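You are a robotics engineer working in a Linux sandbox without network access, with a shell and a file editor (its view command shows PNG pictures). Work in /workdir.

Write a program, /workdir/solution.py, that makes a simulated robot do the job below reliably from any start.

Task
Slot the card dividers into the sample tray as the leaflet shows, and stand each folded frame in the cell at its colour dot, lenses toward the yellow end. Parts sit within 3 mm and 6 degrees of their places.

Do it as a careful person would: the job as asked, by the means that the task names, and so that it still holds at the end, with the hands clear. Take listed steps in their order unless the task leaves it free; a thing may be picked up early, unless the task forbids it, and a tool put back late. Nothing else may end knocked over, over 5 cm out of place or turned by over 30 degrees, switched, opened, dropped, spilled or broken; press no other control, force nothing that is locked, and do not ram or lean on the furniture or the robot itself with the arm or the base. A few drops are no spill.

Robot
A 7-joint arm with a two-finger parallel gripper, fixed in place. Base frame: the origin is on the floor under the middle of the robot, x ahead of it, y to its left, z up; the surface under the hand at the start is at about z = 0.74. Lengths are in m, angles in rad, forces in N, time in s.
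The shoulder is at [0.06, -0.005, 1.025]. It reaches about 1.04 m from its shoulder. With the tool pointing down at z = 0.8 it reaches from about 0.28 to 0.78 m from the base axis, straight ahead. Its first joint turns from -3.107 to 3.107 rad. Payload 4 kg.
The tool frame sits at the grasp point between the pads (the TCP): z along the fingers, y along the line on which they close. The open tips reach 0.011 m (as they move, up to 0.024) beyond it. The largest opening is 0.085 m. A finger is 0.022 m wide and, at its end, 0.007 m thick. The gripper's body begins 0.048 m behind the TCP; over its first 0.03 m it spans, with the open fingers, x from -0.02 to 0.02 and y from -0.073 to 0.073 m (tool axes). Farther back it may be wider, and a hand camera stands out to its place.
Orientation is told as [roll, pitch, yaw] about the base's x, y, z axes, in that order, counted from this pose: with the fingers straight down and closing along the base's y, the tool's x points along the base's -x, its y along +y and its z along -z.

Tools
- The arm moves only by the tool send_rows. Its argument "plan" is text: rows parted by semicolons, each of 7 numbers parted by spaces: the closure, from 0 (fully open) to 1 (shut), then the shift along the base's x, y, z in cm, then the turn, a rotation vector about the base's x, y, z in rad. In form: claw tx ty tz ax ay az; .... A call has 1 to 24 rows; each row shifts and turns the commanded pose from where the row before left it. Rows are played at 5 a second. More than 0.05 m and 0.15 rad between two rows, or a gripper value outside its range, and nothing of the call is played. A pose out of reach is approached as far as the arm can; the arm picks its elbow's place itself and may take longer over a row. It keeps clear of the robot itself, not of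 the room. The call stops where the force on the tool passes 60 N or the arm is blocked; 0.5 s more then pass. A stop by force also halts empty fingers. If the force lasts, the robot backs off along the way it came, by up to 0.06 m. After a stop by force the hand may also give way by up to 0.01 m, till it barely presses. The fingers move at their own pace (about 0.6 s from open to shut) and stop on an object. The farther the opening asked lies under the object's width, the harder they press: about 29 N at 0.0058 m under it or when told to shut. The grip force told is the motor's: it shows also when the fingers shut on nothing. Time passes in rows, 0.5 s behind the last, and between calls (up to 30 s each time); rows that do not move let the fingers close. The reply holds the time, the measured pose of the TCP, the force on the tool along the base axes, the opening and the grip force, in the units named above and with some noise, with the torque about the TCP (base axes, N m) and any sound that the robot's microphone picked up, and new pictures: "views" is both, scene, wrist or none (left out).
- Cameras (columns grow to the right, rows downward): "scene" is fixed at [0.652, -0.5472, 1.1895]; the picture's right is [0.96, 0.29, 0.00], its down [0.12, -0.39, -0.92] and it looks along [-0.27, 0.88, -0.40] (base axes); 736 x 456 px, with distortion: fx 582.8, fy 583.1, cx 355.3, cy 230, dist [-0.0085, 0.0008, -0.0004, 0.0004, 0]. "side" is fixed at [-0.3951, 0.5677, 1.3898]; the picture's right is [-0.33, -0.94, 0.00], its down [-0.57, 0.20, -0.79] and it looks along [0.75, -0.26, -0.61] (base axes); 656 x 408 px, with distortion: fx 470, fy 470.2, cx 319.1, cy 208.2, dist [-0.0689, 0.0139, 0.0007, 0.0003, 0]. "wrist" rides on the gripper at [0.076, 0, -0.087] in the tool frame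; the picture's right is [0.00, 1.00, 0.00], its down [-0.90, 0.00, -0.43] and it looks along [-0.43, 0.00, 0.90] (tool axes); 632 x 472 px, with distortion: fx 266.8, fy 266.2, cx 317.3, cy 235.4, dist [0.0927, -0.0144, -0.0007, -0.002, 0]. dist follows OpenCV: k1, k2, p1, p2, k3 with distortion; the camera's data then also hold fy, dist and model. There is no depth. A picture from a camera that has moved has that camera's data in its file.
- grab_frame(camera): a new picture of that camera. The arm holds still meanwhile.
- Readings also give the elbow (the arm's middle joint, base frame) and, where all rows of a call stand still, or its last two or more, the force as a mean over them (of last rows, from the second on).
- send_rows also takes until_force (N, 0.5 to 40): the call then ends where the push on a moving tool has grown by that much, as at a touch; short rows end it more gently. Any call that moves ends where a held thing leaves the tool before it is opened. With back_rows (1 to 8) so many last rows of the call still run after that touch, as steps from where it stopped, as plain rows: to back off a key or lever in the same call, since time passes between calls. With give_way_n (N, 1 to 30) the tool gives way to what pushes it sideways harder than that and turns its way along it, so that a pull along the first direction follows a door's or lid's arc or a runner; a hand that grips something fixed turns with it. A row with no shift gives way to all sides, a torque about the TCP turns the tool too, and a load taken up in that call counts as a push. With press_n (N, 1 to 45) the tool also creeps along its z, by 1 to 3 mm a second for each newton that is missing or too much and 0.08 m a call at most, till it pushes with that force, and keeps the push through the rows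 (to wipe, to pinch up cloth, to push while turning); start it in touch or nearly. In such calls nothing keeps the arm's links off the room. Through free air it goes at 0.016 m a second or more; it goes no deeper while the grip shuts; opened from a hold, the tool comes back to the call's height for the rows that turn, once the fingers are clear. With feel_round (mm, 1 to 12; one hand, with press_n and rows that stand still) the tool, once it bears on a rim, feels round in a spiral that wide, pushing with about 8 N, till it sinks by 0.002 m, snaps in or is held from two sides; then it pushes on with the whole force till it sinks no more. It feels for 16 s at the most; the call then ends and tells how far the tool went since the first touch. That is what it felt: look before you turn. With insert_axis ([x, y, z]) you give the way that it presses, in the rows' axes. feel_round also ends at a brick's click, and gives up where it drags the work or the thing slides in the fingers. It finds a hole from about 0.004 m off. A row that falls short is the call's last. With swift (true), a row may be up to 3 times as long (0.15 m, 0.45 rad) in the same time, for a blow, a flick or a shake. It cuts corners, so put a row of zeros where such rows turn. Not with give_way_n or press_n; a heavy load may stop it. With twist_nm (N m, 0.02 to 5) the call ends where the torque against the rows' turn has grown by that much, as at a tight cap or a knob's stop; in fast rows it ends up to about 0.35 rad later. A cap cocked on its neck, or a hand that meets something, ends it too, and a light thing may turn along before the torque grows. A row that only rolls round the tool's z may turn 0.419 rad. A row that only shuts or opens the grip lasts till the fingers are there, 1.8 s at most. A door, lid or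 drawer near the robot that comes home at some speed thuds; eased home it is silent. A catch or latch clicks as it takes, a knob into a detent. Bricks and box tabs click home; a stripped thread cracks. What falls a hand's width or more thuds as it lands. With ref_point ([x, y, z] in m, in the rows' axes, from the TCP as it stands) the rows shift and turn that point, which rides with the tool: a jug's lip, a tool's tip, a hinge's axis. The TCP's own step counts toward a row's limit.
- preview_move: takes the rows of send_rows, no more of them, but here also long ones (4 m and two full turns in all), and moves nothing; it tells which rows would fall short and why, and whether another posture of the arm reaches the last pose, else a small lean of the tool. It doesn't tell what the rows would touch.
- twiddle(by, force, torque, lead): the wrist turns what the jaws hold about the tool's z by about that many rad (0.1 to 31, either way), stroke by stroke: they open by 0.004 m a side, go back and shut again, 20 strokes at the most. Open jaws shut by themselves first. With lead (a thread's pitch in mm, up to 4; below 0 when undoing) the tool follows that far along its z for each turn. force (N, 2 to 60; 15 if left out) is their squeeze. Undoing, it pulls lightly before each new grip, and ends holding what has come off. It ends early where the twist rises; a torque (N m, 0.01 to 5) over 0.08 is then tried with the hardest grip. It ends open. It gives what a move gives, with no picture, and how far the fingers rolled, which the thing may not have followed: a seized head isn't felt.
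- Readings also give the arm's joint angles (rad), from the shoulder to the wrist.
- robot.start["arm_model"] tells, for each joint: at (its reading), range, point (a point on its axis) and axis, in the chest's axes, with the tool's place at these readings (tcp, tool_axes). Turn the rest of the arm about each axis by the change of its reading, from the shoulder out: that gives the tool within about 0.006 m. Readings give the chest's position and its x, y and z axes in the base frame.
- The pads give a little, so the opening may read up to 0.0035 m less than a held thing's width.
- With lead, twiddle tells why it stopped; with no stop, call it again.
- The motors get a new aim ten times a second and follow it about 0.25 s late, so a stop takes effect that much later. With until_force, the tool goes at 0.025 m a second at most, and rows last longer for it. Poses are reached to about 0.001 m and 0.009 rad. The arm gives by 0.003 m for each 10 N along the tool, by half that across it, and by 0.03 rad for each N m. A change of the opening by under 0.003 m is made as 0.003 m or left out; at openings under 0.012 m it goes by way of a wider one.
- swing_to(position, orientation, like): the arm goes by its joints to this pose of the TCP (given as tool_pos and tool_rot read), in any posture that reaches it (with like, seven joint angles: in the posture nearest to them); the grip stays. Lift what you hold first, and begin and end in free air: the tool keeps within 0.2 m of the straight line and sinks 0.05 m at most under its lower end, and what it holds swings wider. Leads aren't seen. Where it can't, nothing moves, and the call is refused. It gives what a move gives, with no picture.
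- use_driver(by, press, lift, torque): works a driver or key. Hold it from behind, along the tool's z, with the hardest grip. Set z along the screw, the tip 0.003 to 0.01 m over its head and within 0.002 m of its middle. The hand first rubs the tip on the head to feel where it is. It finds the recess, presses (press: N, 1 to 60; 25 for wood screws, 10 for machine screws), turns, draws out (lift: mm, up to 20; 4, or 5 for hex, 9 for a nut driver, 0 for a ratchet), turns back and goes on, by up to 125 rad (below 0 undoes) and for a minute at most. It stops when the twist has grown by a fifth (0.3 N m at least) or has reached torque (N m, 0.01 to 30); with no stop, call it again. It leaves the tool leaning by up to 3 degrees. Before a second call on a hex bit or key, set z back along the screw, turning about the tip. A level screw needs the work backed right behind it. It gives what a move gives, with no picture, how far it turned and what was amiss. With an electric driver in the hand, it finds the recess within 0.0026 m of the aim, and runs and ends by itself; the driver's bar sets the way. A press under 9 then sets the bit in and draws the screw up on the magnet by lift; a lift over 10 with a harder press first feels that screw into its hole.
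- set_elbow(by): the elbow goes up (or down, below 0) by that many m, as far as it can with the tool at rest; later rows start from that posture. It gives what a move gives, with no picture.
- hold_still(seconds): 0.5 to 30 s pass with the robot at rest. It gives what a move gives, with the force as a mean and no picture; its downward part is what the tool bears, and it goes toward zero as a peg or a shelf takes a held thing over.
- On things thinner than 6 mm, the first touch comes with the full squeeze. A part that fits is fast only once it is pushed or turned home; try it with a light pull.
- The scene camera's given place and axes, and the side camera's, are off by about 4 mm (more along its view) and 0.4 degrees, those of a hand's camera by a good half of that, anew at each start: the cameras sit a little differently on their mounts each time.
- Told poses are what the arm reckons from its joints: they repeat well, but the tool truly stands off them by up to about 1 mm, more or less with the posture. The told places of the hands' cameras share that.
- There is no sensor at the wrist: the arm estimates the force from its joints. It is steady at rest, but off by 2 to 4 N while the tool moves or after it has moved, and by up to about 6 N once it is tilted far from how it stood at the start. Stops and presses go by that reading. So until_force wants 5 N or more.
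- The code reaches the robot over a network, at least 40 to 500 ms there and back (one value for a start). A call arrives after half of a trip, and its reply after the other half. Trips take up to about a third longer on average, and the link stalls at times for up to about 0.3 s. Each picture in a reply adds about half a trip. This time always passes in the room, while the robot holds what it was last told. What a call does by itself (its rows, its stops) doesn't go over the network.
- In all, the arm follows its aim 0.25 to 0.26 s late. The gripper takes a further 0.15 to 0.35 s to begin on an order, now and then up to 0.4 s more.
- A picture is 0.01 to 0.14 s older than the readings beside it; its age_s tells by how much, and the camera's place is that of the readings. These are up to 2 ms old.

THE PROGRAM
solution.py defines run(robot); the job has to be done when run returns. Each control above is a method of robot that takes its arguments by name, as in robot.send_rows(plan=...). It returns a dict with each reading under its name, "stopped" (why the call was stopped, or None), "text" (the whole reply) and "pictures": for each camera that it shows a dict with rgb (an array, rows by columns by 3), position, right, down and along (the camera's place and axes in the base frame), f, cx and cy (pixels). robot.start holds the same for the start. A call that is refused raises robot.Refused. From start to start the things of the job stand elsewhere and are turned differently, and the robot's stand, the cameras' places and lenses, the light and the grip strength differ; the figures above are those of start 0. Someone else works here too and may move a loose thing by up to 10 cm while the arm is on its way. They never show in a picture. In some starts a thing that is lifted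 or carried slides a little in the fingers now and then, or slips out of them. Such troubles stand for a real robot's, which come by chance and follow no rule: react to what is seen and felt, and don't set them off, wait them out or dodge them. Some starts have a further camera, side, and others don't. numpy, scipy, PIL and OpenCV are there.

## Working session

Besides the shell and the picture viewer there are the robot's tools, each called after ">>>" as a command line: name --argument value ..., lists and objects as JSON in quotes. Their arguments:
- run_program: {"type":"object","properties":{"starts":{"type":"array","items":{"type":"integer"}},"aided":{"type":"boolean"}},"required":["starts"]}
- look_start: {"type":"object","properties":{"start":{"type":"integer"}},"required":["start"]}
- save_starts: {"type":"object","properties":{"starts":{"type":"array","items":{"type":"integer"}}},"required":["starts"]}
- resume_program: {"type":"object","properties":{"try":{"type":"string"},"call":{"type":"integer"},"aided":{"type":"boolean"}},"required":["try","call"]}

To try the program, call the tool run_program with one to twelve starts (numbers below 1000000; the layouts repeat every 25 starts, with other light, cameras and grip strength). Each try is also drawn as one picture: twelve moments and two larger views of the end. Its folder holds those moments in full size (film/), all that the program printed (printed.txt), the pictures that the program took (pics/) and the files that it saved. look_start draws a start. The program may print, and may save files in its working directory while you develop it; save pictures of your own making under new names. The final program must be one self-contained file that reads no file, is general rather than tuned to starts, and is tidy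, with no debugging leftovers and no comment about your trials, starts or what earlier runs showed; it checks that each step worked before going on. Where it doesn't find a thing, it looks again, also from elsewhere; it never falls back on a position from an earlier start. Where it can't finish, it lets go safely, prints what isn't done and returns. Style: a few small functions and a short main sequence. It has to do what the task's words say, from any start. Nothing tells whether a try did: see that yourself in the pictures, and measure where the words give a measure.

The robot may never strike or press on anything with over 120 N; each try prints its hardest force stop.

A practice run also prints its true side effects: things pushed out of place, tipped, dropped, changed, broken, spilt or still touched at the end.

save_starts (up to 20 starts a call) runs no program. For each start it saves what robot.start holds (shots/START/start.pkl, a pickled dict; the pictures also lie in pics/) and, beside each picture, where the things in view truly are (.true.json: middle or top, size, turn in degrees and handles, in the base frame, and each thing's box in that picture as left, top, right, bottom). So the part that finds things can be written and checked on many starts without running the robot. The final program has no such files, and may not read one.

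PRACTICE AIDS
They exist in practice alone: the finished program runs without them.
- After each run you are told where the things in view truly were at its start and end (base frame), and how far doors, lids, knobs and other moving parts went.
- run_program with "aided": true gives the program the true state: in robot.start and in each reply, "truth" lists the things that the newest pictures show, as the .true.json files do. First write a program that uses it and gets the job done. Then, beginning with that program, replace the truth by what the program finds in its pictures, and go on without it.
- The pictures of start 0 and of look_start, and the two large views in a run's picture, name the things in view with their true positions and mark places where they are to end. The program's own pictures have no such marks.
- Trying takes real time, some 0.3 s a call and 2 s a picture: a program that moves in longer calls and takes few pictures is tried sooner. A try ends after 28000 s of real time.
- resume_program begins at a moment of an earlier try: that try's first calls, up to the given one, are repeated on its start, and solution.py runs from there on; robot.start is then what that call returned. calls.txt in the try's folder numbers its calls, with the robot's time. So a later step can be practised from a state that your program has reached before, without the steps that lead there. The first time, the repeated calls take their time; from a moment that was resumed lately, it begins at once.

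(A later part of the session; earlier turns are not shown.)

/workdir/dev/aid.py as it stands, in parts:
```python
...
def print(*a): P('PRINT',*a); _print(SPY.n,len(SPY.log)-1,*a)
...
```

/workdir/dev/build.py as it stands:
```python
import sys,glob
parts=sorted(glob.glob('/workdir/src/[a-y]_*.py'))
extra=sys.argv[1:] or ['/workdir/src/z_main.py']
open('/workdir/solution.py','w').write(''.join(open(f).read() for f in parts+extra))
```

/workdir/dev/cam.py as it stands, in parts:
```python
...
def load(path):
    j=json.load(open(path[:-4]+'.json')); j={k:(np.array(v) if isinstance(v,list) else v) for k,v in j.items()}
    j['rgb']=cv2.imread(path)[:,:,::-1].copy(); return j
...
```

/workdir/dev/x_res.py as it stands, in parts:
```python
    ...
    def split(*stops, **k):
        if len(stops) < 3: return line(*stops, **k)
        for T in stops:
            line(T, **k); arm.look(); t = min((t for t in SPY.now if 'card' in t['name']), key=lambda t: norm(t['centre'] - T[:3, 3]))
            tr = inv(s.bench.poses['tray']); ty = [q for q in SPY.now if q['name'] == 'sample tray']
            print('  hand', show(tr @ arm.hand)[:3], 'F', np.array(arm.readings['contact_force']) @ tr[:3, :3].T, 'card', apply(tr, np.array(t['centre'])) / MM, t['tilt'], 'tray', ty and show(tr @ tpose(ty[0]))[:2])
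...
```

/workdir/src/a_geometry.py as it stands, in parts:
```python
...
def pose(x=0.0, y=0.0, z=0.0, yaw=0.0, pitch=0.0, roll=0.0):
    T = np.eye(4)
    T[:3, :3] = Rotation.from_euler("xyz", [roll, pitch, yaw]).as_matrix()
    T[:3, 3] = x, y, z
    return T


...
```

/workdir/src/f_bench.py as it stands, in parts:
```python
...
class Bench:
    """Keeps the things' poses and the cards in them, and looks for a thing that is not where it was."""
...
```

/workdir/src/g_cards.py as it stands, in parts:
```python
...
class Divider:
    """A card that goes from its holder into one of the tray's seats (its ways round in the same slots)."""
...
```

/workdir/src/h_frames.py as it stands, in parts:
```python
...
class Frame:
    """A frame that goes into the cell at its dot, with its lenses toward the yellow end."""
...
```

>>> run_program --starts '[208,215,216,217,218,220,221,222,223]' --aided true

```text
start 208: the program ran to its end; ended at 553 s after 322 calls; force stops 0; side effects: none; picture: runs/045_start208/film.png
truly, at the start (base frame, m): sample tray middle [0.534, 0.312, 0.75], turned -44.0 degrees; long card divider middle [0.38, 0.175, 0.758], turned -41.0 degrees; long card divider middle [0.405, 0.204, 0.758], turned -41.0 degrees; short card divider middle [0.287, 0.585, 0.758], turned 38.0 degrees; short card divider middle [0.309, 0.557, 0.758], turned 38.0 degrees; short card divider middle [0.331, 0.528, 0.758], turned 38.0 degrees; short card divider middle [0.354, 0.5, 0.758], turned 38.0 degrees; short card divider middle [0.376, 0.471, 0.758], turned 38.0 degrees; sample frame middle [0.83, 0.152, 0.761], turned -145.0 degrees; sample frame middle [0.589, 0.084, 0.761], turned 48.0 degrees; sample frame middle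 [0.88, 0.06, 0.761], turned -12.0 degrees; sample frame middle [0.778, -0.12, 0.761], turned 38.0 degrees; sample frame middle [0.713, 0.18, 0.761], turned -111.0 degrees; sample frame middle [0.705, -0.001, 0.761], turned -179.0 degrees; left temple middle [0.576, 0.092, 0.766], turned to 8.0 degrees (shut 8.0, open 90.0); right temple middle [0.588, 0.091, 0.766], turned to 0.0 degrees (shut 0.0, open 90.0)
truly, at the end (base frame, m): sample tray middle [0.535, 0.312, 0.75], turned -44.0 degrees; long card divider middle [0.593, 0.367, 0.758], turned -44.0 degrees; long card divider middle [0.49, 0.261, 0.758], turned -44.0 degrees; short card divider middle [0.471, 0.383, 0.758], turned 46.0 degrees; short card divider middle [0.506, 0.348, 0.758], turned 46.0 degrees; short card divider middle [0.542, 0.314, 0.758], turned 46.0 degrees; short card divider middle [0.577, 0.28, 0.758], turned 46.0 degrees; short card divider middle [0.613, 0.245, 0.758], turned 46.0 degrees; sample frame middle [0.449, 0.405, 0.765], turned -134.0 degrees; sample frame middle [0.486, 0.371, 0.765], turned -134.0 degrees; sample frame middle [0.52, 0.335, 0.765], turned -134.0 degrees; sample frame middle [0.556, 0.301, 0.765], turned -134.0 degrees; sample frame middle [0.591, 0.266, 0.765], turned -134.0 degrees; sample frame middle [0.626, 0.231, 0.765], turned -134.0 degrees; left temple middle [0.604, 0.258, 0.77], turned to 8.0 degrees (shut 8.0, open 90.0); right temple middle [0.627, 0.225, 0.77], turned to 0.0 degrees (shut 0.0, open 90.0)
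truly, parts that move: left temple turns from 8 (shut) to 90 (open) degrees: 8 at the start, 8 to 8 on the way, 8 at the end; right temple turns from 0 (shut) to 90 (open) degrees: 0 at the start, 0 to 0.2 on the way, 0 at the end
again [] dots True pics 77 calls 322 time 552.4

start 215: the program ran to its end; ended at 580 s after 349 calls; force stops 0; side effects: none; picture: runs/045_start215/film.png
truly, at the start (base frame, m): sample tray middle [0.459, 0.345, 0.75], turned -46.0 degrees; long card divider middle [0.269, 0.252, 0.758], turned -49.0 degrees; long card divider middle [0.298, 0.277, 0.758], turned -49.0 degrees; short card divider middle [0.223, 0.667, 0.758], turned 26.0 degrees; short card divider middle [0.239, 0.635, 0.758], turned 26.0 degrees; short card divider middle [0.255, 0.602, 0.758], turned 26.0 degrees; short card divider middle [0.27, 0.57, 0.758], turned 26.0 degrees; short card divider middle [0.286, 0.537, 0.758], turned 26.0 degrees; sample frame middle [0.621, 0.241, 0.761], turned 40.0 degrees; sample frame middle [0.517, 0.117, 0.761], turned -147.0 degrees; sample frame middle [0.808, 0.116, 0.761], turned 90.0 degrees; sample frame middle [0.667, 0.003, 0.761], turned -73.0 degrees; sample frame middle [0.688, 0.357, 0.761], turned 104.0 degrees; sample frame middle [0.576, 0.064, 0.761], turned -142.0 degrees; steel test ball middle [0.146, 0.425, 0.752], turned -77.0 degrees; odds tin middle [0.146, 0.425, 0.749], turned -77.0 degrees
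truly, at the end (base frame, m): sample tray middle [0.459, 0.344, 0.75], turned -46.0 degrees; long card divider middle [0.519, 0.398, 0.758], turned 134.0 degrees; long card divider middle [0.413, 0.294, 0.758], turned 134.0 degrees; short card divider middle [0.535, 0.276, 0.758], turned 44.0 degrees; short card divider middle [0.5, 0.311, 0.758], turned 44.0 degrees; short card divider middle [0.466, 0.346, 0.758], turned 44.0 degrees; short card divider middle [0.431, 0.381, 0.758], turned 44.0 degrees; short card divider middle [0.397, 0.417, 0.758], turned 44.0 degrees; sample frame middle [0.375, 0.44, 0.765], turned -136.0 degrees; sample frame middle [0.411, 0.405, 0.765], turned -136.0 degrees; sample frame middle [0.445, 0.37, 0.765], turned -135.0 degrees; sample frame middle [0.478, 0.334, 0.765], turned -136.0 degrees; sample frame middle [0.513, 0.297, 0.765], turned -136.0 degrees; sample frame middle [0.548, 0.263, 0.765], turned -135.0 degrees; left temple middle [0.525, 0.289, 0.77], turned to 8.0 degrees (shut 8.0, open 90.0); right temple middle [0.514, 0.291, 0.77], turned to 0.0 degrees (shut 0.0, open 90.0)
truly, parts that move: right temple turns from 0 (shut) to 90 (open) degrees: 0 at the start, 0 to 0 on the way, 0 at the end; left temple turns from 8 (shut) to 90 (open) degrees: 8 at the start, 8 to 8 on the way, 8 at the end; left temple turns from 8 (shut) to 90 (open) degrees: 8 at the start, 8 to 8 on the way, 8 at the end; left temple turns from 8 (shut) to 90 (open) degrees: 8 at the start, 8 to 8 on the way, 8 at the end
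106 28 TROUBLE lift it slipped out of the fingers
116 32 FOUND 0.97 486 [-298   17   19    0    0 -109]  [ 1.09 -0.29 -0.58] yaw -0.1 tilt 0/0
116 32 TAKE x 0 roll 0 d 12[ 1.21  0.61  0.79 -0.78 -0.    0.01]
147 37 HOME short divider 2 True
again ['short divider 2'] dots True pics 83 calls 349 time 579.5

start 216: the program ran to its end; ended at 490 s after 321 calls; force stops 0; side effects: none; picture: runs/045_start216/film.png
truly, at the start (base frame, m): sample tray middle [0.437, 0.39, 0.75], turned -54.0 degrees; long card divider middle [0.32, 0.241, 0.758], turned -45.0 degrees; long card divider middle [0.347, 0.268, 0.758], turned -45.0 degrees; short card divider middle [0.137, 0.626, 0.758], turned 72.0 degrees; short card divider middle [0.171, 0.615, 0.758], turned 72.0 degrees; short card divider middle [0.205, 0.604, 0.758], turned 72.0 degrees; short card divider middle [0.24, 0.593, 0.758], turned 72.0 degrees; short card divider middle [0.274, 0.582, 0.758], turned 72.0 degrees; sample frame middle [0.69, 0.159, 0.761], turned -146.0 degrees; sample frame middle [0.5, 0.151, 0.761], turned -128.0 degrees; sample frame middle [0.753, 0.042, 0.761], turned 177.0 degrees; sample frame middle [0.659, -0.046, 0.761], turned 99.0 degrees; sample frame middle [0.662, 0.305, 0.761], turned -155.0 degrees; sample frame middle [0.563, 0.028, 0.761], turned 76.0 degrees; long divider holder middle [0.334, 0.255, 0.746], turned -45.0 degrees; steel test ball middle [0.133, 0.411, 0.752], turned -69.0 degrees
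truly, at the end (base frame, m): sample tray middle [0.438, 0.389, 0.75], turned -54.0 degrees; long card divider middle [0.384, 0.347, 0.758], turned -54.0 degrees; long card divider middle [0.505, 0.434, 0.758], turned -54.0 degrees; short card divider middle [0.386, 0.471, 0.758], turned 36.0 degrees; short card divider middle [0.416, 0.431, 0.758], turned 36.0 degrees; short card divider middle [0.445, 0.391, 0.758], turned 36.0 degrees; short card divider middle [0.474, 0.351, 0.758], turned 36.0 degrees; short card divider middle [0.502, 0.311, 0.758], turned 36.0 degrees; sample frame middle [0.369, 0.497, 0.765], turned -144.0 degrees; sample frame middle [0.398, 0.457, 0.765], turned -144.0 degrees; sample frame middle [0.427, 0.416, 0.765], turned -144.0 degrees; sample frame middle [0.456, 0.376, 0.765], turned -143.0 degrees; sample frame middle [0.484, 0.335, 0.765], turned -143.0 degrees; sample frame middle [0.514, 0.295, 0.765], turned -143.0 degrees; left temple middle [0.495, 0.325, 0.77], turned to 8.0 degrees (shut 8.0, open 90.0); right temple middle [0.514, 0.289, 0.77], turned to 0.0 degrees (shut 0.0, open 90.0)
truly, parts that move: right temple turns from 0 (shut) to 90 (open) degrees: 0 at the start, 0 to 0 on the way, 0 at the end; left temple turns from 8 (shut) to 90 (open) degrees: 8 at the start, 8 to 8 on the way, 8 at the end; right temple turns from 0 (shut) to 90 (open) degrees: 0 at the start, 0 to 0 on the way, 0 at the end; right temple turns from 0 (shut) to 90 (open) degrees: 0 at the start, 0 to 0 on the way, 0 at the end
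again [] dots True pics 77 calls 321 time 490.0

start 217: the program ran to its end; ended at 559 s after 321 calls; force stops 0; side effects: none; picture: runs/045_start217/film.png
truly, at the start (base frame, m): sample tray middle [0.445, 0.345, 0.75], turned -35.0 degrees; long card divider middle [0.296, 0.177, 0.758], turned -53.0 degrees; long card divider middle [0.327, 0.2, 0.758], turned -53.0 degrees; short card divider middle [0.235, 0.645, 0.758], turned 34.0 degrees; short card divider middle [0.255, 0.615, 0.758], turned 34.0 degrees; short card divider middle [0.276, 0.585, 0.758], turned 34.0 degrees; short card divider middle [0.296, 0.555, 0.758], turned 34.0 degrees; short card divider middle [0.316, 0.526, 0.758], turned 34.0 degrees; sample frame middle [0.753, 0.131, 0.761], turned -137.0 degrees; sample frame middle [0.528, 0.069, 0.761], turned 62.0 degrees; sample frame middle [0.835, 0.103, 0.761], turned 36.0 degrees; sample frame middle [0.658, -0.137, 0.761], turned -90.0 degrees; sample frame middle [0.689, 0.216, 0.761], turned 58.0 degrees; sample frame middle [0.619, -0.025, 0.761], turned -160.0 degrees; left temple middle [0.513, 0.073, 0.766], turned to 8.0 degrees (shut 8.0, open 90.0); right temple middle [0.525, 0.075, 0.766], turned to 0.0 degrees (shut 0.0, open 90.0)
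truly, at the end (base frame, m): sample tray middle [0.445, 0.345, 0.75], turned -35.0 degrees; long card divider middle [0.494, 0.409, 0.758], turned -35.0 degrees; long card divider middle [0.408, 0.288, 0.758], turned -35.0 degrees; short card divider middle [0.371, 0.406, 0.758], turned 55.0 degrees; short card divider middle [0.411, 0.377, 0.758], turned 55.0 degrees; short card divider middle [0.451, 0.348, 0.758], turned 55.0 degrees; short card divider middle [0.492, 0.32, 0.758], turned 55.0 degrees; short card divider middle [0.532, 0.291, 0.758], turned 55.0 degrees; sample frame middle [0.344, 0.424, 0.765], turned -124.0 degrees; sample frame middle [0.384, 0.396, 0.765], turned -125.0 degrees; sample frame middle [0.424, 0.367, 0.765], turned -125.0 degrees; sample frame middle [0.466, 0.339, 0.765], turned -125.0 degrees; sample frame middle [0.507, 0.311, 0.765], turned -124.0 degrees; sample frame middle [0.547, 0.281, 0.765], turned -124.0 degrees; left temple middle [0.521, 0.305, 0.77], turned to 8.0 degrees (shut 8.0, open 90.0); right temple middle [0.509, 0.305, 0.77], turned to 0.0 degrees (shut 0.0, open 90.0)
truly, parts that move: left temple turns from 8 (shut) to 90 (open) degrees: 8 at the start, 8 to 8 on the way, 8 at the end; right temple turns from 0 (shut) to 90 (open) degrees: 0 at the start, 0 to 0.2 on the way, 0 at the end; right temple turns from 0 (shut) to 90 (open) degrees: 0 at the start, 0 to 0 on the way, 0 at the end; right temple turns from 0 (shut) to 90 (open) degrees: 0 at the start, 0 to 0 on the way, 0 at the end
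again [] dots True pics 77 calls 321 time 559.2

start 218: the program ran to its end; ended at 562 s after 328 calls; force stops 0; side effects: none; picture: runs/045_start218/film.png
truly, at the start (base frame, m): sample tray middle [0.411, 0.42, 0.75], turned -48.0 degrees; long card divider middle [0.257, 0.292, 0.758], turned -47.0 degrees; long card divider middle [0.285, 0.318, 0.758], turned -47.0 degrees; short card divider middle [0.189, 0.718, 0.758], turned 24.0 degrees; short card divider middle [0.203, 0.685, 0.758], turned 24.0 degrees; short card divider middle [0.218, 0.652, 0.758], turned 24.0 degrees; short card divider middle [0.233, 0.619, 0.758], turned 24.0 degrees; short card divider middle [0.247, 0.586, 0.758], turned 24.0 degrees; sample frame middle [0.763, 0.312, 0.761], turned -149.0 degrees; sample frame middle [0.482, 0.109, 0.761], turned 32.0 degrees; sample frame middle [0.706, 0.19, 0.761], turned 124.0 degrees; sample frame middle [0.709, 0.057, 0.761], turned 4.0 degrees; sample frame middle [0.623, 0.299, 0.761], turned 27.0 degrees; sample frame middle [0.595, 0.116, 0.761], turned 22.0 degrees; steel test ball middle [0.089, 0.518, 0.752], turned -51.0 degrees; odds tin middle [0.089, 0.518, 0.749], turned -51.0 degrees
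truly, at the end (base frame, m): sample tray middle [0.411, 0.419, 0.75], turned -48.0 degrees; long card divider middle [0.473, 0.47, 0.758], turned 132.0 degrees; long card divider middle [0.362, 0.372, 0.758], turned 132.0 degrees; short card divider middle [0.483, 0.347, 0.758], turned 42.0 degrees; short card divider middle [0.45, 0.384, 0.758], turned 42.0 degrees; short card divider middle [0.418, 0.421, 0.758], turned 42.0 degrees; short card divider middle [0.385, 0.458, 0.758], turned 42.0 degrees; short card divider middle [0.352, 0.495, 0.758], turned 42.0 degrees; sample frame middle [0.331, 0.519, 0.765], turned -138.0 degrees; sample frame middle [0.365, 0.483, 0.765], turned -138.0 degrees; sample frame middle [0.397, 0.446, 0.765], turned -138.0 degrees; sample frame middle [0.43, 0.408, 0.765], turned -138.0 degrees; sample frame middle [0.463, 0.371, 0.765], turned -138.0 degrees; sample frame middle [0.495, 0.333, 0.765], turned -138.0 degrees; left temple middle [0.475, 0.362, 0.77], turned to 8.0 degrees (shut 8.0, open 90.0); right temple middle [0.463, 0.364, 0.77], turned to 0.0 degrees (shut 0.0, open 90.0)
truly, parts that move: right temple turns from 0 (shut) to 90 (open) degrees: 0 at the start, 0 to 0.1 on the way, 0 at the end; left temple turns from 8 (shut) to 90 (open) degrees: 8 at the start, 8 to 8 on the way, 8 at the end; left temple turns from 8 (shut) to 90 (open) degrees: 8 at the start, 8 to 8 on the way, 8 at the end; left temple turns from 8 (shut) to 90 (open) degrees: 8 at the start, 8 to 8 on the way, 8 at the end
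again [] dots True pics 77 calls 328 time 561.8

start 220: the program ran to its end; ended at 570 s after 368 calls; force stops 0; side effects: none; picture: runs/045_start220/film.png
truly, at the start (base frame, m): sample tray middle [0.559, 0.306, 0.75], turned -42.0 degrees; long card divider middle [0.33, 0.179, 0.758], turned -46.0 degrees; long card divider middle [0.357, 0.206, 0.758], turned -46.0 degrees; short card divider middle [0.232, 0.553, 0.758], turned 77.0 degrees; short card divider middle [0.267, 0.545, 0.758], turned 77.0 degrees; short card divider middle [0.302, 0.537, 0.758], turned 77.0 degrees; short card divider middle [0.338, 0.529, 0.758], turned 77.0 degrees; short card divider middle [0.373, 0.52, 0.758], turned 77.0 degrees; sample frame middle [0.754, 0.055, 0.761], turned -136.0 degrees; sample frame middle [0.571, 0.021, 0.761], turned -153.0 degrees; sample frame middle [0.875, 0.217, 0.761], turned -150.0 degrees; sample frame middle [0.807, -0.092, 0.761], turned -106.0 degrees; sample frame middle [0.789, 0.261, 0.761], turned 43.0 degrees; sample frame middle [0.63, -0.007, 0.761], turned -130.0 degrees; long divider holder middle [0.343, 0.192, 0.746], turned -46.0 degrees; steel test ball middle [0.195, 0.341, 0.752], turned -47.0 degrees
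truly, at the end (base frame, m): sample tray middle [0.56, 0.305, 0.75], turned -42.0 degrees; long card divider middle [0.616, 0.363, 0.758], turned -42.0 degrees; long card divider middle [0.517, 0.253, 0.758], turned -42.0 degrees; short card divider middle [0.64, 0.242, 0.758], turned 48.0 degrees; short card divider middle [0.603, 0.275, 0.758], turned 48.0 degrees; short card divider middle [0.566, 0.308, 0.758], turned 48.0 degrees; short card divider middle [0.529, 0.341, 0.758], turned 48.0 degrees; short card divider middle [0.492, 0.374, 0.758], turned 48.0 degrees; sample frame middle [0.47, 0.395, 0.765], turned -131.0 degrees; sample frame middle [0.507, 0.361, 0.765], turned -132.0 degrees; sample frame middle [0.544, 0.329, 0.765], turned -130.0 degrees; sample frame middle [0.58, 0.295, 0.765], turned -132.0 degrees; sample frame middle [0.618, 0.263, 0.765], turned -132.0 degrees; sample frame middle [0.653, 0.229, 0.765], turned -131.0 degrees; left temple middle [0.631, 0.255, 0.77], turned to 8.0 degrees (shut 8.0, open 90.0); right temple middle [0.655, 0.223, 0.77], turned to 0.0 degrees (shut 0.0, open 90.0)
truly, parts that move: right temple turns from 0 (shut) to 90 (open) degrees: 0 at the start, 0 to 0.3 on the way, 0 at the end; left temple turns from 8 (shut) to 90 (open) degrees: 8 at the start, 8 to 8 on the way, 8 at the end
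82 23 TROUBLE lift it slipped out of the fingers
91 27 FOUND 0.97 506 [-288   30   19    0    0  -61]  [-0.23 -1.4  -0.92] yaw -0.4 tilt 0/0
91 27 TAKE x 0 roll 0 d 12[ 1.03  0.61  0.79  0.32 -0.    0.01]
123 32 HOME short divider 1 True
again ['short divider 1', 'brown frame'] dots True pics 84 calls 368 time 570.2

start 221: the program ran to its end; ended at 642 s after 375 calls; force stops 0; side effects: none; picture: runs/045_start221/film.png
truly, at the start (base frame, m): sample tray middle [0.454, 0.471, 0.75], turned -63.0 degrees; long card divider middle [0.315, 0.309, 0.758], turned -47.0 degrees; long card divider middle [0.343, 0.335, 0.758], turned -47.0 degrees; short card divider middle [0.185, 0.74, 0.758], turned 29.0 degrees; short card divider middle [0.202, 0.708, 0.758], turned 29.0 degrees; short card divider middle [0.219, 0.677, 0.758], turned 29.0 degrees; short card divider middle [0.237, 0.645, 0.758], turned 29.0 degrees; short card divider middle [0.254, 0.614, 0.758], turned 29.0 degrees; sample frame middle [0.739, 0.261, 0.761], turned -139.0 degrees; sample frame middle [0.552, 0.253, 0.761], turned -125.0 degrees; sample frame middle [0.807, 0.129, 0.761], turned -31.0 degrees; sample frame middle [0.625, 0.044, 0.761], turned -154.0 degrees; sample frame middle [0.687, 0.336, 0.761], turned -178.0 degrees; sample frame middle [0.583, 0.216, 0.761], turned -139.0 degrees; right temple middle [0.624, 0.037, 0.766], turned to 0.0 degrees (shut 0.0, open 90.0); left temple middle [0.634, 0.032, 0.766], turned to 8.0 degrees (shut 8.0, open 90.0)
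truly, at the end (base frame, m): sample tray middle [0.454, 0.471, 0.75], turned -63.0 degrees; long card divider middle [0.528, 0.505, 0.758], turned -63.0 degrees; long card divider middle [0.395, 0.437, 0.758], turned 117.0 degrees; short card divider middle [0.417, 0.559, 0.758], turned 27.0 degrees; short card divider middle [0.439, 0.515, 0.758], turned 27.0 degrees; short card divider middle [0.461, 0.471, 0.758], turned 27.0 degrees; short card divider middle [0.484, 0.426, 0.758], turned 27.0 degrees; short card divider middle [0.506, 0.382, 0.758], turned 27.0 degrees; sample frame middle [0.402, 0.587, 0.765], turned -153.0 degrees; sample frame middle [0.426, 0.542, 0.765], turned -153.0 degrees; sample frame middle [0.448, 0.499, 0.765], turned -153.0 degrees; sample frame middle [0.47, 0.455, 0.765], turned -153.0 degrees; sample frame middle [0.493, 0.41, 0.765], turned -151.0 degrees; sample frame middle [0.513, 0.366, 0.765], turned -153.0 degrees; left temple middle [0.523, 0.354, 0.77], turned to 8.0 degrees (shut 8.0, open 90.0); right temple middle [0.512, 0.36, 0.77], turned to 0.0 degrees (shut 0.0, open 90.0)
truly, parts that move: right temple turns from 0 (shut) to 90 (open) degrees: 0 at the start, 0 to 0.1 on the way, 0 at the end; left temple turns from 8 (shut) to 90 (open) degrees: 8 at the start, 8 to 8 on the way, 8 at the end
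56 19 FOUND 0.89 820 [  1  73  26   0   3 180]  [ 1.34 -0.07 -0.14] yaw 0.4 tilt 3/3
56 19 TAKE x 0 roll 0 d 12[ 0.82  0.69  0.79  1.21 -0.06  0.01]
88 24 HOME long divider 1 True
again ['long divider 1', 'pink frame'] dots True pics 86 calls 375 time 642.1

start 222: the program ran to its end; ended at 601 s after 334 calls; force stops 0; side effects: none; picture: runs/045_start222/film.png
truly, at the start (base frame, m): sample tray middle [0.396, 0.365, 0.75], turned -46.0 degrees; long card divider middle [0.217, 0.276, 0.758], turned -48.0 degrees; long card divider middle [0.245, 0.301, 0.758], turned -48.0 degrees; short card divider middle [0.111, 0.635, 0.758], turned 65.0 degrees; short card divider middle [0.144, 0.619, 0.758], turned 65.0 degrees; short card divider middle [0.176, 0.604, 0.758], turned 65.0 degrees; short card divider middle [0.209, 0.589, 0.758], turned 65.0 degrees; short card divider middle [0.242, 0.574, 0.758], turned 65.0 degrees; sample frame middle [0.608, 0.159, 0.761], turned 50.0 degrees; sample frame middle [0.426, 0.103, 0.761], turned -131.0 degrees; sample frame middle [0.775, 0.295, 0.761], turned 38.0 degrees; sample frame middle [0.705, 0.005, 0.761], turned 97.0 degrees; sample frame middle [0.599, 0.251, 0.761], turned 44.0 degrees; sample frame middle [0.529, 0.003, 0.761], turned 166.0 degrees; long divider holder middle [0.231, 0.289, 0.746], turned -48.0 degrees; right temple middle [0.428, 0.097, 0.766], turned to 0.0 degrees (shut 0.0, open 90.0)
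truly, at the end (base frame, m): sample tray middle [0.396, 0.365, 0.75], turned -46.0 degrees; long card divider middle [0.457, 0.419, 0.758], turned 134.0 degrees; long card divider middle [0.35, 0.315, 0.758], turned 134.0 degrees; short card divider middle [0.335, 0.438, 0.758], turned 44.0 degrees; short card divider middle [0.369, 0.403, 0.758], turned 44.0 degrees; short card divider middle [0.403, 0.367, 0.758], turned 44.0 degrees; short card divider middle [0.438, 0.331, 0.758], turned 44.0 degrees; short card divider middle [0.472, 0.296, 0.758], turned 44.0 degrees; sample frame middle [0.313, 0.461, 0.765], turned -136.0 degrees; sample frame middle [0.348, 0.425, 0.765], turned -136.0 degrees; sample frame middle [0.383, 0.389, 0.765], turned -136.0 degrees; sample frame middle [0.417, 0.353, 0.765], turned -136.0 degrees; sample frame middle [0.45, 0.317, 0.765], turned -135.0 degrees; sample frame middle [0.485, 0.282, 0.765], turned -136.0 degrees; left temple middle [0.462, 0.308, 0.77], turned to 8.0 degrees (shut 8.0, open 90.0); right temple middle [0.485, 0.275, 0.77], turned to 0.0 degrees (shut 0.0, open 90.0)
truly, parts that move: right temple turns from 0 (shut) to 90 (open) degrees: 0 at the start, 0 to 0 on the way, 0 at the end; left temple turns from 8 (shut) to 90 (open) degrees: 8 at the start, 8 to 8 on the way, 8 at the end; left temple turns from 8 (shut) to 90 (open) degrees: 8 at the start, 8 to 8 on the way, 8 at the end; left temple turns from 8 (shut) to 90 (open) degrees: 8 at the start, 8 to 8 on the way, 8 at the end
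again [] dots True pics 77 calls 334 time 601.2

start 223: the program ran to its end; ended at 647 s after 325 calls; force stops 0; side effects: none; picture: runs/045_start223/film.png
truly, at the start (base frame, m): sample tray middle [0.455, 0.503, 0.75], turned -36.0 degrees; long card divider middle [0.281, 0.345, 0.758], turned -45.0 degrees; long card divider middle [0.308, 0.371, 0.758], turned -45.0 degrees; short card divider middle [0.141, 0.719, 0.758], turned 59.0 degrees; short card divider middle [0.172, 0.701, 0.758], turned 59.0 degrees; short card divider middle [0.203, 0.683, 0.758], turned 59.0 degrees; short card divider middle [0.234, 0.664, 0.758], turned 59.0 degrees; short card divider middle [0.264, 0.646, 0.758], turned 59.0 degrees; sample frame middle [0.802, 0.332, 0.761], turned -18.0 degrees; sample frame middle [0.487, 0.198, 0.761], turned -139.0 degrees; sample frame middle [0.803, 0.192, 0.761], turned 35.0 degrees; sample frame middle [0.641, 0.071, 0.761], turned -84.0 degrees; sample frame middle [0.62, 0.328, 0.761], turned 61.0 degrees; sample frame middle [0.517, 0.144, 0.761], turned -141.0 degrees; right temple middle [0.518, 0.138, 0.766], turned to 0.0 degrees (shut 0.0, open 90.0); left temple middle [0.529, 0.135, 0.766], turned to 8.0 degrees (shut 8.0, open 90.0)
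truly, at the end (base frame, m): sample tray middle [0.456, 0.502, 0.75], turned -36.0 degrees; long card divider middle [0.418, 0.446, 0.758], turned 144.0 degrees; long card divider middle [0.505, 0.566, 0.758], turned 144.0 degrees; short card divider middle [0.382, 0.564, 0.758], turned 54.0 degrees; short card divider middle [0.422, 0.535, 0.758], turned 54.0 degrees; short card divider middle [0.462, 0.505, 0.758], turned 54.0 degrees; short card divider middle [0.502, 0.477, 0.758], turned 54.0 degrees; short card divider middle [0.542, 0.448, 0.758], turned 54.0 degrees; sample frame middle [0.357, 0.583, 0.765], turned -126.0 degrees; sample frame middle [0.397, 0.555, 0.765], turned -126.0 degrees; sample frame middle [0.437, 0.525, 0.765], turned -126.0 degrees; sample frame middle [0.476, 0.496, 0.765], turned -126.0 degrees; sample frame middle [0.516, 0.466, 0.765], turned -126.0 degrees; sample frame middle [0.557, 0.437, 0.765], turned -126.0 degrees; left temple middle [0.53, 0.459, 0.77], turned to 8.0 degrees (shut 8.0, open 90.0); right temple middle [0.518, 0.46, 0.77], turned to 0.0 degrees (shut 0.0, open 90.0)
truly, parts that move: right temple turns from 0 (shut) to 90 (open) degrees: 0 at the start, 0 to 0.3 on the way, 0 at the end; left temple turns from 8 (shut) to 90 (open) degrees: 8 at the start, 8 to 8 on the way, 8 at the end
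again [] dots True pics 77 calls 325 time 647.3
```

```bash
cd /workdir && cat > dev/t_moved.py <<'E'
import pickle,glob,numpy as np
for f in sorted(glob.glob('/workdir/runs/04[0-9]*/log.pkl')):
    L=pickle.load(open(f,'rb'))
    S=[t for t in L['start'] or [] if 'centre' in t]
    out=[]
    # things that appear at a place where the start had none of that name, outside the tray
    tray=[t for t in S if t['name']=='sample tray']
    if not tray: continue
    tc=np.array(tray[0]['centre'])
    seen=set()
    for i,e in enumerate(L['log']):
        for t in e['truth'] or []:
            if 'centre' not in t or 'temple' in t['name'] or 'card' in t['name']: continue
            same=[s for s in S if s['name']==t['name']]
            if not same or (t['name']=='sample frame' and len(same)<6): continue
            c=np.array(t['centre']); d=min(np.linalg.norm(c-s['centre']) for s in same)
            if d>0.008 and c[2]<0.763 and not (t['name']=='sample frame' and np.linalg.norm(c-tc)<.14):
                k=(t['name'],tuple(c.round(2)))
                if k not in seen: seen.add(k); out.append((i,e['tag'][-20:],t['name'],c.round(3).tolist(),round(d,3)))
    print(f.split('/')[-2],len(S),out[:4])
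E
python3 dev/t_moved.py
```

```text
040_start110 16 []
040_start119 16 []
040_start138 16 []
041_start110 16 [(19, 'insert/visit', 'sample tray', [0.547, -0.029, 0.75], np.float64(0.009)), (33, 'insert/visit', 'sample tray', [0.541, -0.031, 0.75], np.float64(0.015)), (42, 'insert/visit', 'sample tray', [0.539, -0.035, 0.75], np.float64(0.018)), (44, 's_home/is_home/visit', 'sample tray', [0.531, -0.039, 0.75], np.float64(0.027))]
041_start119 16 []
041_start138 16 [(23, 'insert/visit', 'sample tray', [0.409, 0.466, 0.75], np.float64(0.012))]
041_start24 16 []
042_start110 16 []
042_start119 16 []
042_start138 16 []
042_start200 16 []
042_start201 16 []
042_start203 16 []
042_start205 16 []
042_start206 16 []
044_start202 16 []
044_start204 16 []
044_start205 16 []
044_start207 16 []
044_start209 16 []
044_start211 16 []
044_start212 16 []
044_start214 16 []
045_start208 16 []
045_start215 16 []
045_start216 16 []
045_start217 16 []
045_start218 16 []
045_start220 16 []
045_start221 16 []
045_start222 16 []
045_start223 16 []
```

```bash
cd /workdir && cat > dev/x_moved.py <<'E'

# test: what the program remembers is off, as if the things had been moved
_gr=Bench.get_ready
RNG=np.random.default_rng(1)
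def _shift(bench,name):
    global RNG
    if name in bench.poses:
        a=RNG.uniform(0,6.28); d=RNG.uniform(.015,.1); T=bench.poses[name].copy()
        T[:2,3]+=d*np.array([np.cos(a),np.sin(a)]); T=T@pose(yaw=RNG.uniform(-.3,.3)); bench.poses[name]=T
        print('SHIFT',name,round(d*1000))
def _get_ready(self):
    global RNG
    _gr(self); RNG=np.random.default_rng(int(abs(SPY.start['tool_pos'][0])*1e4))
Bench.get_ready=_get_ready
DONE=set()
_dm=Divider.move
def _dmove(self):
    if self.name not in DONE:
        DONE.add(self.name)
        if self.name=='long divider 1': _shift(self.bench,'long holder')
        if self.name=='short divider 2': _shift(self.bench,'short holder')
        if self.name=='short divider 4': _shift(self.bench,'tray')
    return _dm(self)
Divider.move=_dmove
_fm=Frame.move
def _fmove(self):
    if self.name not in DONE:
        DONE.add(self.name)
        if len(DONE) in (8,10): _shift(self.bench,self.colour)
        if len(DONE)==12: _shift(self.bench,'tray')
    return _fm(self)
Frame.move=_fmove
E
python3 dev/build.py src/z_main.py dev/aid.py dev/x_moved.py
```

```text
(no output)
```

>>> run_program --starts '[224,213,210,225]' --aided true

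```text
start 224: the program ran to its end; ended at 831 s after 446 calls; force stops 0; side effects: none; picture: runs/046_start224/film.png
truly, at the start (base frame, m): sample tray middle [0.396, 0.456, 0.75], turned -58.0 degrees; long card divider middle [0.295, 0.244, 0.758], turned -38.0 degrees; long card divider middle [0.319, 0.274, 0.758], turned -38.0 degrees; short card divider middle [0.167, 0.744, 0.758], turned 53.0 degrees; short card divider middle [0.196, 0.722, 0.758], turned 53.0 degrees; short card divider middle [0.225, 0.7, 0.758], turned 53.0 degrees; short card divider middle [0.254, 0.679, 0.758], turned 53.0 degrees; short card divider middle [0.283, 0.657, 0.758], turned 53.0 degrees; sample frame middle [0.617, 0.338, 0.761], turned -136.0 degrees; sample frame middle [0.49, 0.174, 0.761], turned -133.0 degrees; sample frame middle [0.689, 0.169, 0.761], turned 129.0 degrees; sample frame middle [0.657, 0.009, 0.761], turned 59.0 degrees; sample frame middle [0.629, 0.291, 0.761], turned 42.0 degrees; sample frame middle [0.56, 0.114, 0.761], turned -148.0 degrees; steel test ball middle [0.068, 0.501, 0.752], turned -45.0 degrees; odds tin middle [0.068, 0.501, 0.749], turned -45.0 degrees
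truly, at the end (base frame, m): sample tray middle [0.397, 0.455, 0.75], turned -58.0 degrees; long card divider middle [0.467, 0.495, 0.758], turned 122.0 degrees; long card divider middle [0.341, 0.417, 0.758], turned -58.0 degrees; short card divider middle [0.455, 0.372, 0.758], turned 32.0 degrees; short card divider middle [0.378, 0.498, 0.758], turned -148.0 degrees; short card divider middle [0.404, 0.456, 0.758], turned 32.0 degrees; short card divider middle [0.43, 0.413, 0.758], turned 32.0 degrees; short card divider middle [0.352, 0.54, 0.758], turned 32.0 degrees; sample frame middle [0.336, 0.567, 0.765], turned -148.0 degrees; sample frame middle [0.361, 0.525, 0.765], turned -148.0 degrees; sample frame middle [0.387, 0.481, 0.765], turned -148.0 degrees; sample frame middle [0.414, 0.44, 0.765], turned -148.0 degrees; sample frame middle [0.439, 0.398, 0.765], turned -148.0 degrees; sample frame middle [0.466, 0.357, 0.765], turned -146.0 degrees; left temple middle [0.477, 0.346, 0.77], turned to 8.0 degrees (shut 8.0, open 90.0); right temple middle [0.466, 0.35, 0.77], turned to 0.0 degrees (shut 0.0, open 90.0)
truly, parts that move: left temple turns from 8 (shut) to 90 (open) degrees: 8 at the start, 8 to 8 on the way, 8 at the end; right temple turns from 0 (shut) to 90 (open) degrees: 0 at the start, 0 to 0 on the way, 0 at the end
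28 11 SHIFT long holder 20
46 19 SEARCH take/visit/locate 10 []
115 34 SHIFT short holder 92
134 42 SEARCH take/visit/locate 10 []
175 52 SHIFT tray 63
203 63 SEARCH insert/visit/locate 10 []
230 71 FOUND 0.97 148 [-373  -51   22  -24    1  -69]  [-0.89  5.26 -2.13] yaw 0.5 tilt 24/0
236 74 FOUND 0.95 306 [-369  -50   20    4    0  -68]  [-1.12 -1.47 -1.54] yaw -0.6 tilt 4/0
236 74 TAKE x 59 roll 0 d 12[ 1.47  0.7   0.79 -0.53 -0.01  0.07]
267 79 HOME short divider 5 True
267 79 SHIFT black 53
308 87 SHIFT brown 80
352 95 SHIFT tray 21
383 106 SEARCH carry/visit/locate 3 []
again ['green frame'] dots True pics 120 calls 446 time 830.5

start 213: the program ran to its end; ended at 771 s after 430 calls; force stops 0; side effects: none; picture: runs/046_start213/film.png
truly, at the start (base frame, m): sample tray middle [0.416, 0.476, 0.75], turned -35.0 degrees; long card divider middle [0.215, 0.333, 0.758], turned -52.0 degrees; long card divider middle [0.245, 0.356, 0.758], turned -52.0 degrees; short card divider middle [0.117, 0.771, 0.758], turned 41.0 degrees; short card divider middle [0.141, 0.744, 0.758], turned 41.0 degrees; short card divider middle [0.165, 0.717, 0.758], turned 41.0 degrees; short card divider middle [0.189, 0.69, 0.758], turned 41.0 degrees; short card divider middle [0.212, 0.663, 0.758], turned 41.0 degrees; sample frame middle [0.693, 0.249, 0.761], turned 107.0 degrees; sample frame middle [0.444, 0.182, 0.761], turned -138.0 degrees; sample frame middle [0.757, 0.15, 0.761], turned -116.0 degrees; sample frame middle [0.562, 0.096, 0.761], turned -169.0 degrees; sample frame middle [0.594, 0.313, 0.761], turned 25.0 degrees; sample frame middle [0.472, 0.149, 0.761], turned -127.0 degrees; left temple middle [0.456, 0.172,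 0.766], turned to 8.0 degrees (shut 8.0, open 90.0); right temple middle [0.445, 0.175, 0.766], turned to 0.0 degrees (shut 0.0, open 90.0)
truly, at the end (base frame, m): sample tray middle [0.416, 0.475, 0.75], turned -35.0 degrees; long card divider middle [0.465, 0.54, 0.758], turned -35.0 degrees; long card divider middle [0.38, 0.418, 0.758], turned 145.0 degrees; short card divider middle [0.503, 0.422, 0.758], turned 55.0 degrees; short card divider middle [0.463, 0.45, 0.758], turned 55.0 degrees; short card divider middle [0.422, 0.479, 0.758], turned 55.0 degrees; short card divider middle [0.381, 0.507, 0.758], turned 55.0 degrees; short card divider middle [0.341, 0.536, 0.758], turned 55.0 degrees; sample frame middle [0.316, 0.553, 0.765], turned -125.0 degrees; sample frame middle [0.357, 0.526, 0.765], turned -125.0 degrees; sample frame middle [0.397, 0.497, 0.765], turned -125.0 degrees; sample frame middle [0.437, 0.469, 0.765], turned -125.0 degrees; sample frame middle [0.478, 0.44, 0.765], turned -125.0 degrees; sample frame middle [0.518, 0.41, 0.765], turned -125.0 degrees; left temple middle [0.492, 0.433, 0.77], turned to 8.0 degrees (shut 8.0, open 90.0); right temple middle [0.48, 0.433, 0.77], turned to 0.0 degrees (shut 0.0, open 90.0)
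truly, parts that move: left temple turns from 8 (shut) to 90 (open) degrees: 8 at the start, 8 to 8 on the way, 8 at the end; right temple turns from 0 (shut) to 90 (open) degrees: 0 at the start, 0 to 0 on the way, 0 at the end
27 11 SHIFT long holder 51
45 19 SEARCH take/visit/locate 10 []
112 34 SHIFT short holder 58
131 42 SEARCH take/visit/locate 10 []
174 52 SHIFT tray 80
203 63 SEARCH insert/visit/locate 10 []
241 71 SHIFT black 92
259 79 SEARCH take/locate 10 []
305 87 SHIFT brown 85
347 95 SHIFT tray 88
378 106 SEARCH carry/visit/locate 5 []
again [] dots True pics 119 calls 430 time 770.7

start 210: the program ran to its end; ended at 940 s after 453 calls; force stops 0; side effects: none; picture: runs/046_start210/film.png
truly, at the start (base frame, m): sample tray middle [0.556, -0.029, 0.75], turned -88.0 degrees; long card divider middle [0.345, -0.019, 0.758], turned -103.0 degrees; long card divider middle [0.382, -0.028, 0.758], turned -103.0 degrees; short card divider middle [0.638, 0.326, 0.758], turned -19.0 degrees; short card divider middle [0.627, 0.292, 0.758], turned -19.0 degrees; short card divider middle [0.615, 0.258, 0.758], turned -19.0 degrees; short card divider middle [0.603, 0.224, 0.758], turned -19.0 degrees; short card divider middle [0.592, 0.19, 0.758], turned -19.0 degrees; sample frame middle [0.655, -0.351, 0.761], turned 174.0 degrees; sample frame middle [0.378, -0.268, 0.761], turned -151.0 degrees; sample frame middle [0.731, -0.471, 0.761], turned -119.0 degrees; sample frame middle [0.506, -0.496, 0.761], turned 76.0 degrees; sample frame middle [0.684, -0.273, 0.761], turned -164.0 degrees; sample frame middle [0.479, -0.37, 0.761], turned -163.0 degrees; steel test ball middle [0.365, 0.233, 0.752], turned -96.0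 degrees; odds tin middle [0.365, 0.233, 0.749], turned -96.0 degrees
truly, at the end (base frame, m): sample tray middle [0.556, -0.031, 0.75], turned -88.0 degrees; long card divider middle [0.488, -0.036, 0.758], turned 92.0 degrees; long card divider middle [0.637, -0.031, 0.758], turned 92.0 degrees; short card divider middle [0.56, 0.066, 0.758], turned 2.0 degrees; short card divider middle [0.561, 0.016, 0.758], turned 2.0 degrees; short card divider middle [0.563, -0.033, 0.758], turned 2.0 degrees; short card divider middle [0.564, -0.083, 0.758], turned 2.0 degrees; short card divider middle [0.565, -0.132, 0.758], turned 2.0 degrees; sample frame middle [0.559, 0.096, 0.765], turned -178.0 degrees; sample frame middle [0.561, 0.048, 0.765], turned -176.0 degrees; sample frame middle [0.562, -0.002, 0.765], turned -178.0 degrees; sample frame middle [0.564, -0.052, 0.765], turned -178.0 degrees; sample frame middle [0.564, -0.101, 0.765], turned -178.0 degrees; sample frame middle [0.567, -0.151, 0.765], turned -178.0 degrees; left temple middle [0.568, -0.116, 0.77], turned to 8.0 degrees (shut 8.0, open 90.0); right temple middle [0.561, -0.107, 0.77], turned to 0.1 degrees (shut 0.0, open 90.0)
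truly, parts that move: right temple turns from 0 (shut) to 90 (open) degrees: 0 at the start, 0 to 0.3 on the way, 0.1 at the end; left temple turns from 8 (shut) to 90 (open) degrees: 8 at the start, 8 to 8 on the way, 8 at the end
28 11 SHIFT long holder 92
48 20 SEARCH take/visit/locate 10 []
115 35 SHIFT short holder 66
137 44 SEARCH take/visit/locate 10 []
176 54 SHIFT tray 43
203 65 SEARCH insert/visit/locate 9 []
234 73 SHIFT black 89
273 81 SHIFT brown 85
292 90 SEARCH take/locate 8 []
303 92 STAGE brown frame
357 101 SHIFT tray 84
388 112 SEARCH carry/visit/locate 5 []
again ['red frame'] dots True pics 126 calls 453 time 939.9

start 225: the program ran to its end; ended at 949 s after 449 calls; force stops 0; side effects: none; picture: runs/046_start225/film.png
truly, at the start (base frame, m): sample tray middle [0.417, 0.396, 0.75], turned -42.0 degrees; long card divider middle [0.225, 0.283, 0.758], turned -41.0 degrees; long card divider middle [0.25, 0.312, 0.758], turned -41.0 degrees; short card divider middle [0.122, 0.648, 0.758], turned 45.0 degrees; short card divider middle [0.147, 0.623, 0.758], turned 45.0 degrees; short card divider middle [0.173, 0.597, 0.758], turned 45.0 degrees; short card divider middle [0.198, 0.572, 0.758], turned 45.0 degrees; short card divider middle [0.224, 0.547, 0.758], turned 45.0 degrees; sample frame middle [0.668, 0.261, 0.761], turned -145.0 degrees; sample frame middle [0.433, 0.104, 0.761], turned -148.0 degrees; sample frame middle [0.694, 0.167, 0.761], turned -138.0 degrees; sample frame middle [0.611, -0.003, 0.761], turned -158.0 degrees; sample frame middle [0.534, 0.228, 0.761], turned 52.0 degrees; sample frame middle [0.558, 0.125, 0.761], turned -142.0 degrees; steel test ball middle [0.046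, 0.461, 0.752], turned -80.0 degrees; odds tin middle [0.046, 0.461, 0.749], turned -80.0 degrees
truly, at the end (base frame, m): sample tray middle [0.418, 0.395, 0.75], turned -43.0 degrees; long card divider middle [0.474, 0.452, 0.758], turned 137.0 degrees; long card divider middle [0.374, 0.343, 0.758], turned 137.0 degrees; short card divider middle [0.351, 0.465, 0.758], turned 47.0 degrees; short card divider middle [0.388, 0.431, 0.758], turned 47.0 degrees; short card divider middle [0.424, 0.398, 0.758], turned 47.0 degrees; short card divider middle [0.461, 0.364, 0.758], turned 47.0 degrees; short card divider middle [0.497, 0.331, 0.758], turned 47.0 degrees; sample frame middle [0.329, 0.487, 0.765], turned -133.0 degrees; sample frame middle [0.366, 0.453, 0.765], turned -133.0 degrees; sample frame middle [0.402, 0.419, 0.765], turned -133.0 degrees; sample frame middle [0.438, 0.385, 0.765], turned -133.0 degrees; sample frame middle [0.474, 0.352, 0.765], turned -133.0 degrees; sample frame middle [0.511, 0.318, 0.765], turned -132.0 degrees; left temple middle [0.487, 0.344, 0.77], turned to 8.0 degrees (shut 8.0, open 90.0); right temple middle [0.512, 0.312, 0.77], turned to 0.0 degrees (shut 0.0, open 90.0)
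truly, parts that move: left temple turns from 8 (shut) to 90 (open) degrees: 8 at the start, 8 to 8 on the way, 8 at the end; right temple turns from 0 (shut) to 90 (open) degrees: 0 at the start, 0 to 0 on the way, 0 at the end
28 11 SHIFT long holder 66
49 20 SEARCH take/visit/locate 10 []
119 35 SHIFT short holder 83
142 44 SEARCH take/visit/locate 10 []
186 54 SHIFT tray 45
215 65 SEARCH insert/visit/locate 8 []
249 73 SHIFT black 88
268 82 SEARCH take/locate 10 []
312 90 SHIFT brown 55
344 95 TROUBLE take/pinch/lift it slipped out of the fingers
348 96 SHIFT tray 49
378 107 SEARCH carry/visit/locate 6 []
again ['blue frame'] dots True pics 124 calls 449 time 949.2
```

```bash
cd /workdir && sed -n '/MOVE short divider 5/,/TAKE/p' runs/046_start224/log.txt | grep -v "recover/find \(tray\|lhold\|shold\)" | cut -c1-200 | head -30; grep -h " take [ls]card" runs/04[456]*/log.txt | awk '{print $5}' | sort -n | head -8 | tr '\n' ' '
```

```text
219 66 MOVE short divider 5
222 67 take/visit shold 0.65 0.86 86 d [-0.66  1.48  3.77  0.24 -0.02  0.05] true 1.2 -1.8 -3.8 yaw -0.5 tilt 0
222 67 take/visit shold 0.67 1.00 89 d [-0.23 -0.52  0.41 -0.02  0.02  0.03] true 0.8 0.3 -0.4 yaw -0.5 tilt 0
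224 68 take scard 0.41 0.20 72 d [ 0.01  2.08  0.   -0.01  0.   -0.15] true [ 53.24 122.88   0.02] yaw -21.3 tilt 0/0
230 71 recover/find scard 0.97 1.00 148 d [  -0.31 -154.09    5.27  -23.91    1.41   -0.99] true [-0.89  5.26 -2.13] yaw 0.5 tilt 24/0
230 71 PRINT FOUND 0.97 148 [-373  -51   22  -24    1  -69]  [-0.89  5.26 -2.13] yaw 0.5 tilt 24/0
236 74 recover/find scard 0.95 1.00 306 d [ 0.56 12.42  1.61 28.02 -2.06  0.3 ] true [-1.12 -1.47 -1.54] yaw -0.6 tilt 4/0
236 74 PRINT FOUND 0.95 306 [-369  -50   20    4    0  -68]  [-1.12 -1.47 -1.54] yaw -0.6 tilt 4/0
236 74 PRINT TAKE x 59 roll 0 d 12[ 1.47  0.7   0.79 -0.53 -0.01  0.07]
0.41 0.51 0.52 0.54 0.55 0.57 0.60 0.60 
```

```bash
cd /workdir && grep "shold\| take scard\|SPOT\|MOVE short" runs/046_start224/log.txt | grep -v "recover/find" | cut -c1-190 | head -40; cd dev && python3 sf.py 046_start224 67,68 1.2
```

```text
20 7 SPOT {'tray': [400, 456, 740, 0, 0, -58], 'long holder': [303, 259, 740, 0, 0, 142], 'short holder': [220, 699, 740, 0, 0, 53], 'tin': [65, 500, 740, 0, 0, -43], 'red': [487, 175, 740, 
26 10 SPOT {'tray': [403, 454, 740, 0, 0, -58], 'long holder': [306, 257, 740, 0, 0, 141], 'short holder': [224, 699, 740, 0, 0, -126], 'tin': [68, 499, 740, 0, 0, -134], 'red': [489, 173, 7
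46 19 SPOT {'tray': [403, 454, 740, 0, 0, -58], 'long holder': [306, 257, 740, 0, 0, 141], 'short holder': [225, 699, 740, 0, 0, 53], 'tin': [68, 499, 740, 0, 0, -134], 'red': [489, 173, 740
91 29 MOVE short divider 1
94 30 take/visit shold 1.00 1.00 87 d [-0.5   0.57  0.4   0.02 -0.02  0.06] true -0.1 -0.6 -0.4 yaw -0.2 tilt 0
94 30 take/visit shold 1.00 1.00 87 d [-0.5   0.57  0.38  0.02 -0.02  0.06] true -0.1 -0.6 -0.4 yaw -0.2 tilt 0
97 31 take scard 0.86 0.60 153 d [-0.17 -0.37  0.11  0.   -0.01 -0.07] true [-0.2   0.01 -0.11] yaw -0.2 tilt 0/0
115 34 MOVE short divider 2
118 35 take/visit shold 0.05 0.02 4 d [ 0.08  3.06  0.    0.    0.   -1.58] true -74.1 51.2 -0.0 yaw -0.1 tilt 0
118 35 take/visit shold 0.00 0.02 0 d [0. 0. 0. 0. 0. 0.] true -72.6 56.3 0.0 yaw -1.7 tilt 0
134 42 SPOT {'tray': [403, 453, 740, 0, 0, -58], 'long holder': [306, 257, 740, 0, 0, 141], 'short holder': [224, 699, 740, 0, 0, 53], 'tin': [68, 499, 740, 0, 0, -134], 'red': [488, 173, 74
136 43 take/visit shold 1.00 1.00 90 d [ 0.33 -0.75  0.58  0.    0.01  0.01] true 0.2 1.0 -0.6 yaw -0.2 tilt 0
136 43 take/visit shold 1.00 1.00 90 d [ 0.33 -0.75  0.58  0.    0.    0.01] true 0.2 1.0 -0.6 yaw -0.2 tilt 0
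138 44 take scard 0.71 0.60 125 d [ 0.14  0.09  0.09  0.   -0.01  0.18] true [ 0.34  1.3  -0.09] yaw -0.4 tilt 0/0
155 47 MOVE short divider 3
158 48 take/visit shold 1.00 1.00 123 d [0.15 0.03 0.55 0.   0.03 0.15] true 0.1 1.0 -0.6 yaw -0.4 tilt 0
158 48 take/visit shold 1.00 1.00 123 d [0.15 0.03 0.55 0.   0.03 0.15] true 0.1 1.0 -0.6 yaw -0.4 tilt 0
160 49 take scard 0.78 0.60 138 d [-0.15 -0.05  0.11  0.   -0.01  0.02] true [ 0.09 -0.91 -0.11] yaw -0.4 tilt 0/0
175 52 MOVE short divider 4
178 53 take/visit shold 0.98 0.98 123 d [ 0.1   0.4   1.61  0.07 -0.03  0.08] true 0.6 -0.3 -1.6 yaw -0.4 tilt 0
178 53 take/visit shold 0.98 0.98 123 d [ 0.1   0.41  1.61  0.07 -0.03  0.08] true 0.6 -0.3 -1.6 yaw -0.4 tilt 0
180 54 take scard 0.67 0.60 120 d [ 0.2   0.22  0.11 -0.   -0.01  0.16] true [ 0.24 -0.37 -0.11] yaw -0.6 tilt 0/0
203 63 SPOT {'tray': [403, 453, 740, 0, 0, -58], 'long holder': [306, 257, 740, 0, 0, 141], 'short holder': [225, 699, 740, 0, 0, -126], 'tin': [68, 499, 740, 0, 0, -134], 'red': [489, 173, 
219 66 MOVE short divider 5
222 67 take/visit shold 0.65 0.86 86 d [-0.66  1.48  3.77  0.24 -0.02  0.05] true 1.2 -1.8 -3.8 yaw -0.5 tilt 0
222 67 take/visit shold 0.67 1.00 89 d [-0.23 -0.52  0.41 -0.02  0.02  0.03] true 0.8 0.3 -0.4 yaw -0.5 tilt 0
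224 68 take scard 0.41 0.20 72 d [ 0.01  2.08  0.   -0.01  0.   -0.15] true [ 53.24 122.88   0.02] yaw -21.3 tilt 0/0
383 106 SPOT {'tray': [403, 454, 740, 0, 0, -58], 'long holder': [306, 257, 740, 0, 0, 141], 'short holder': [226, 697, 740, 0, 0, 53]}
```

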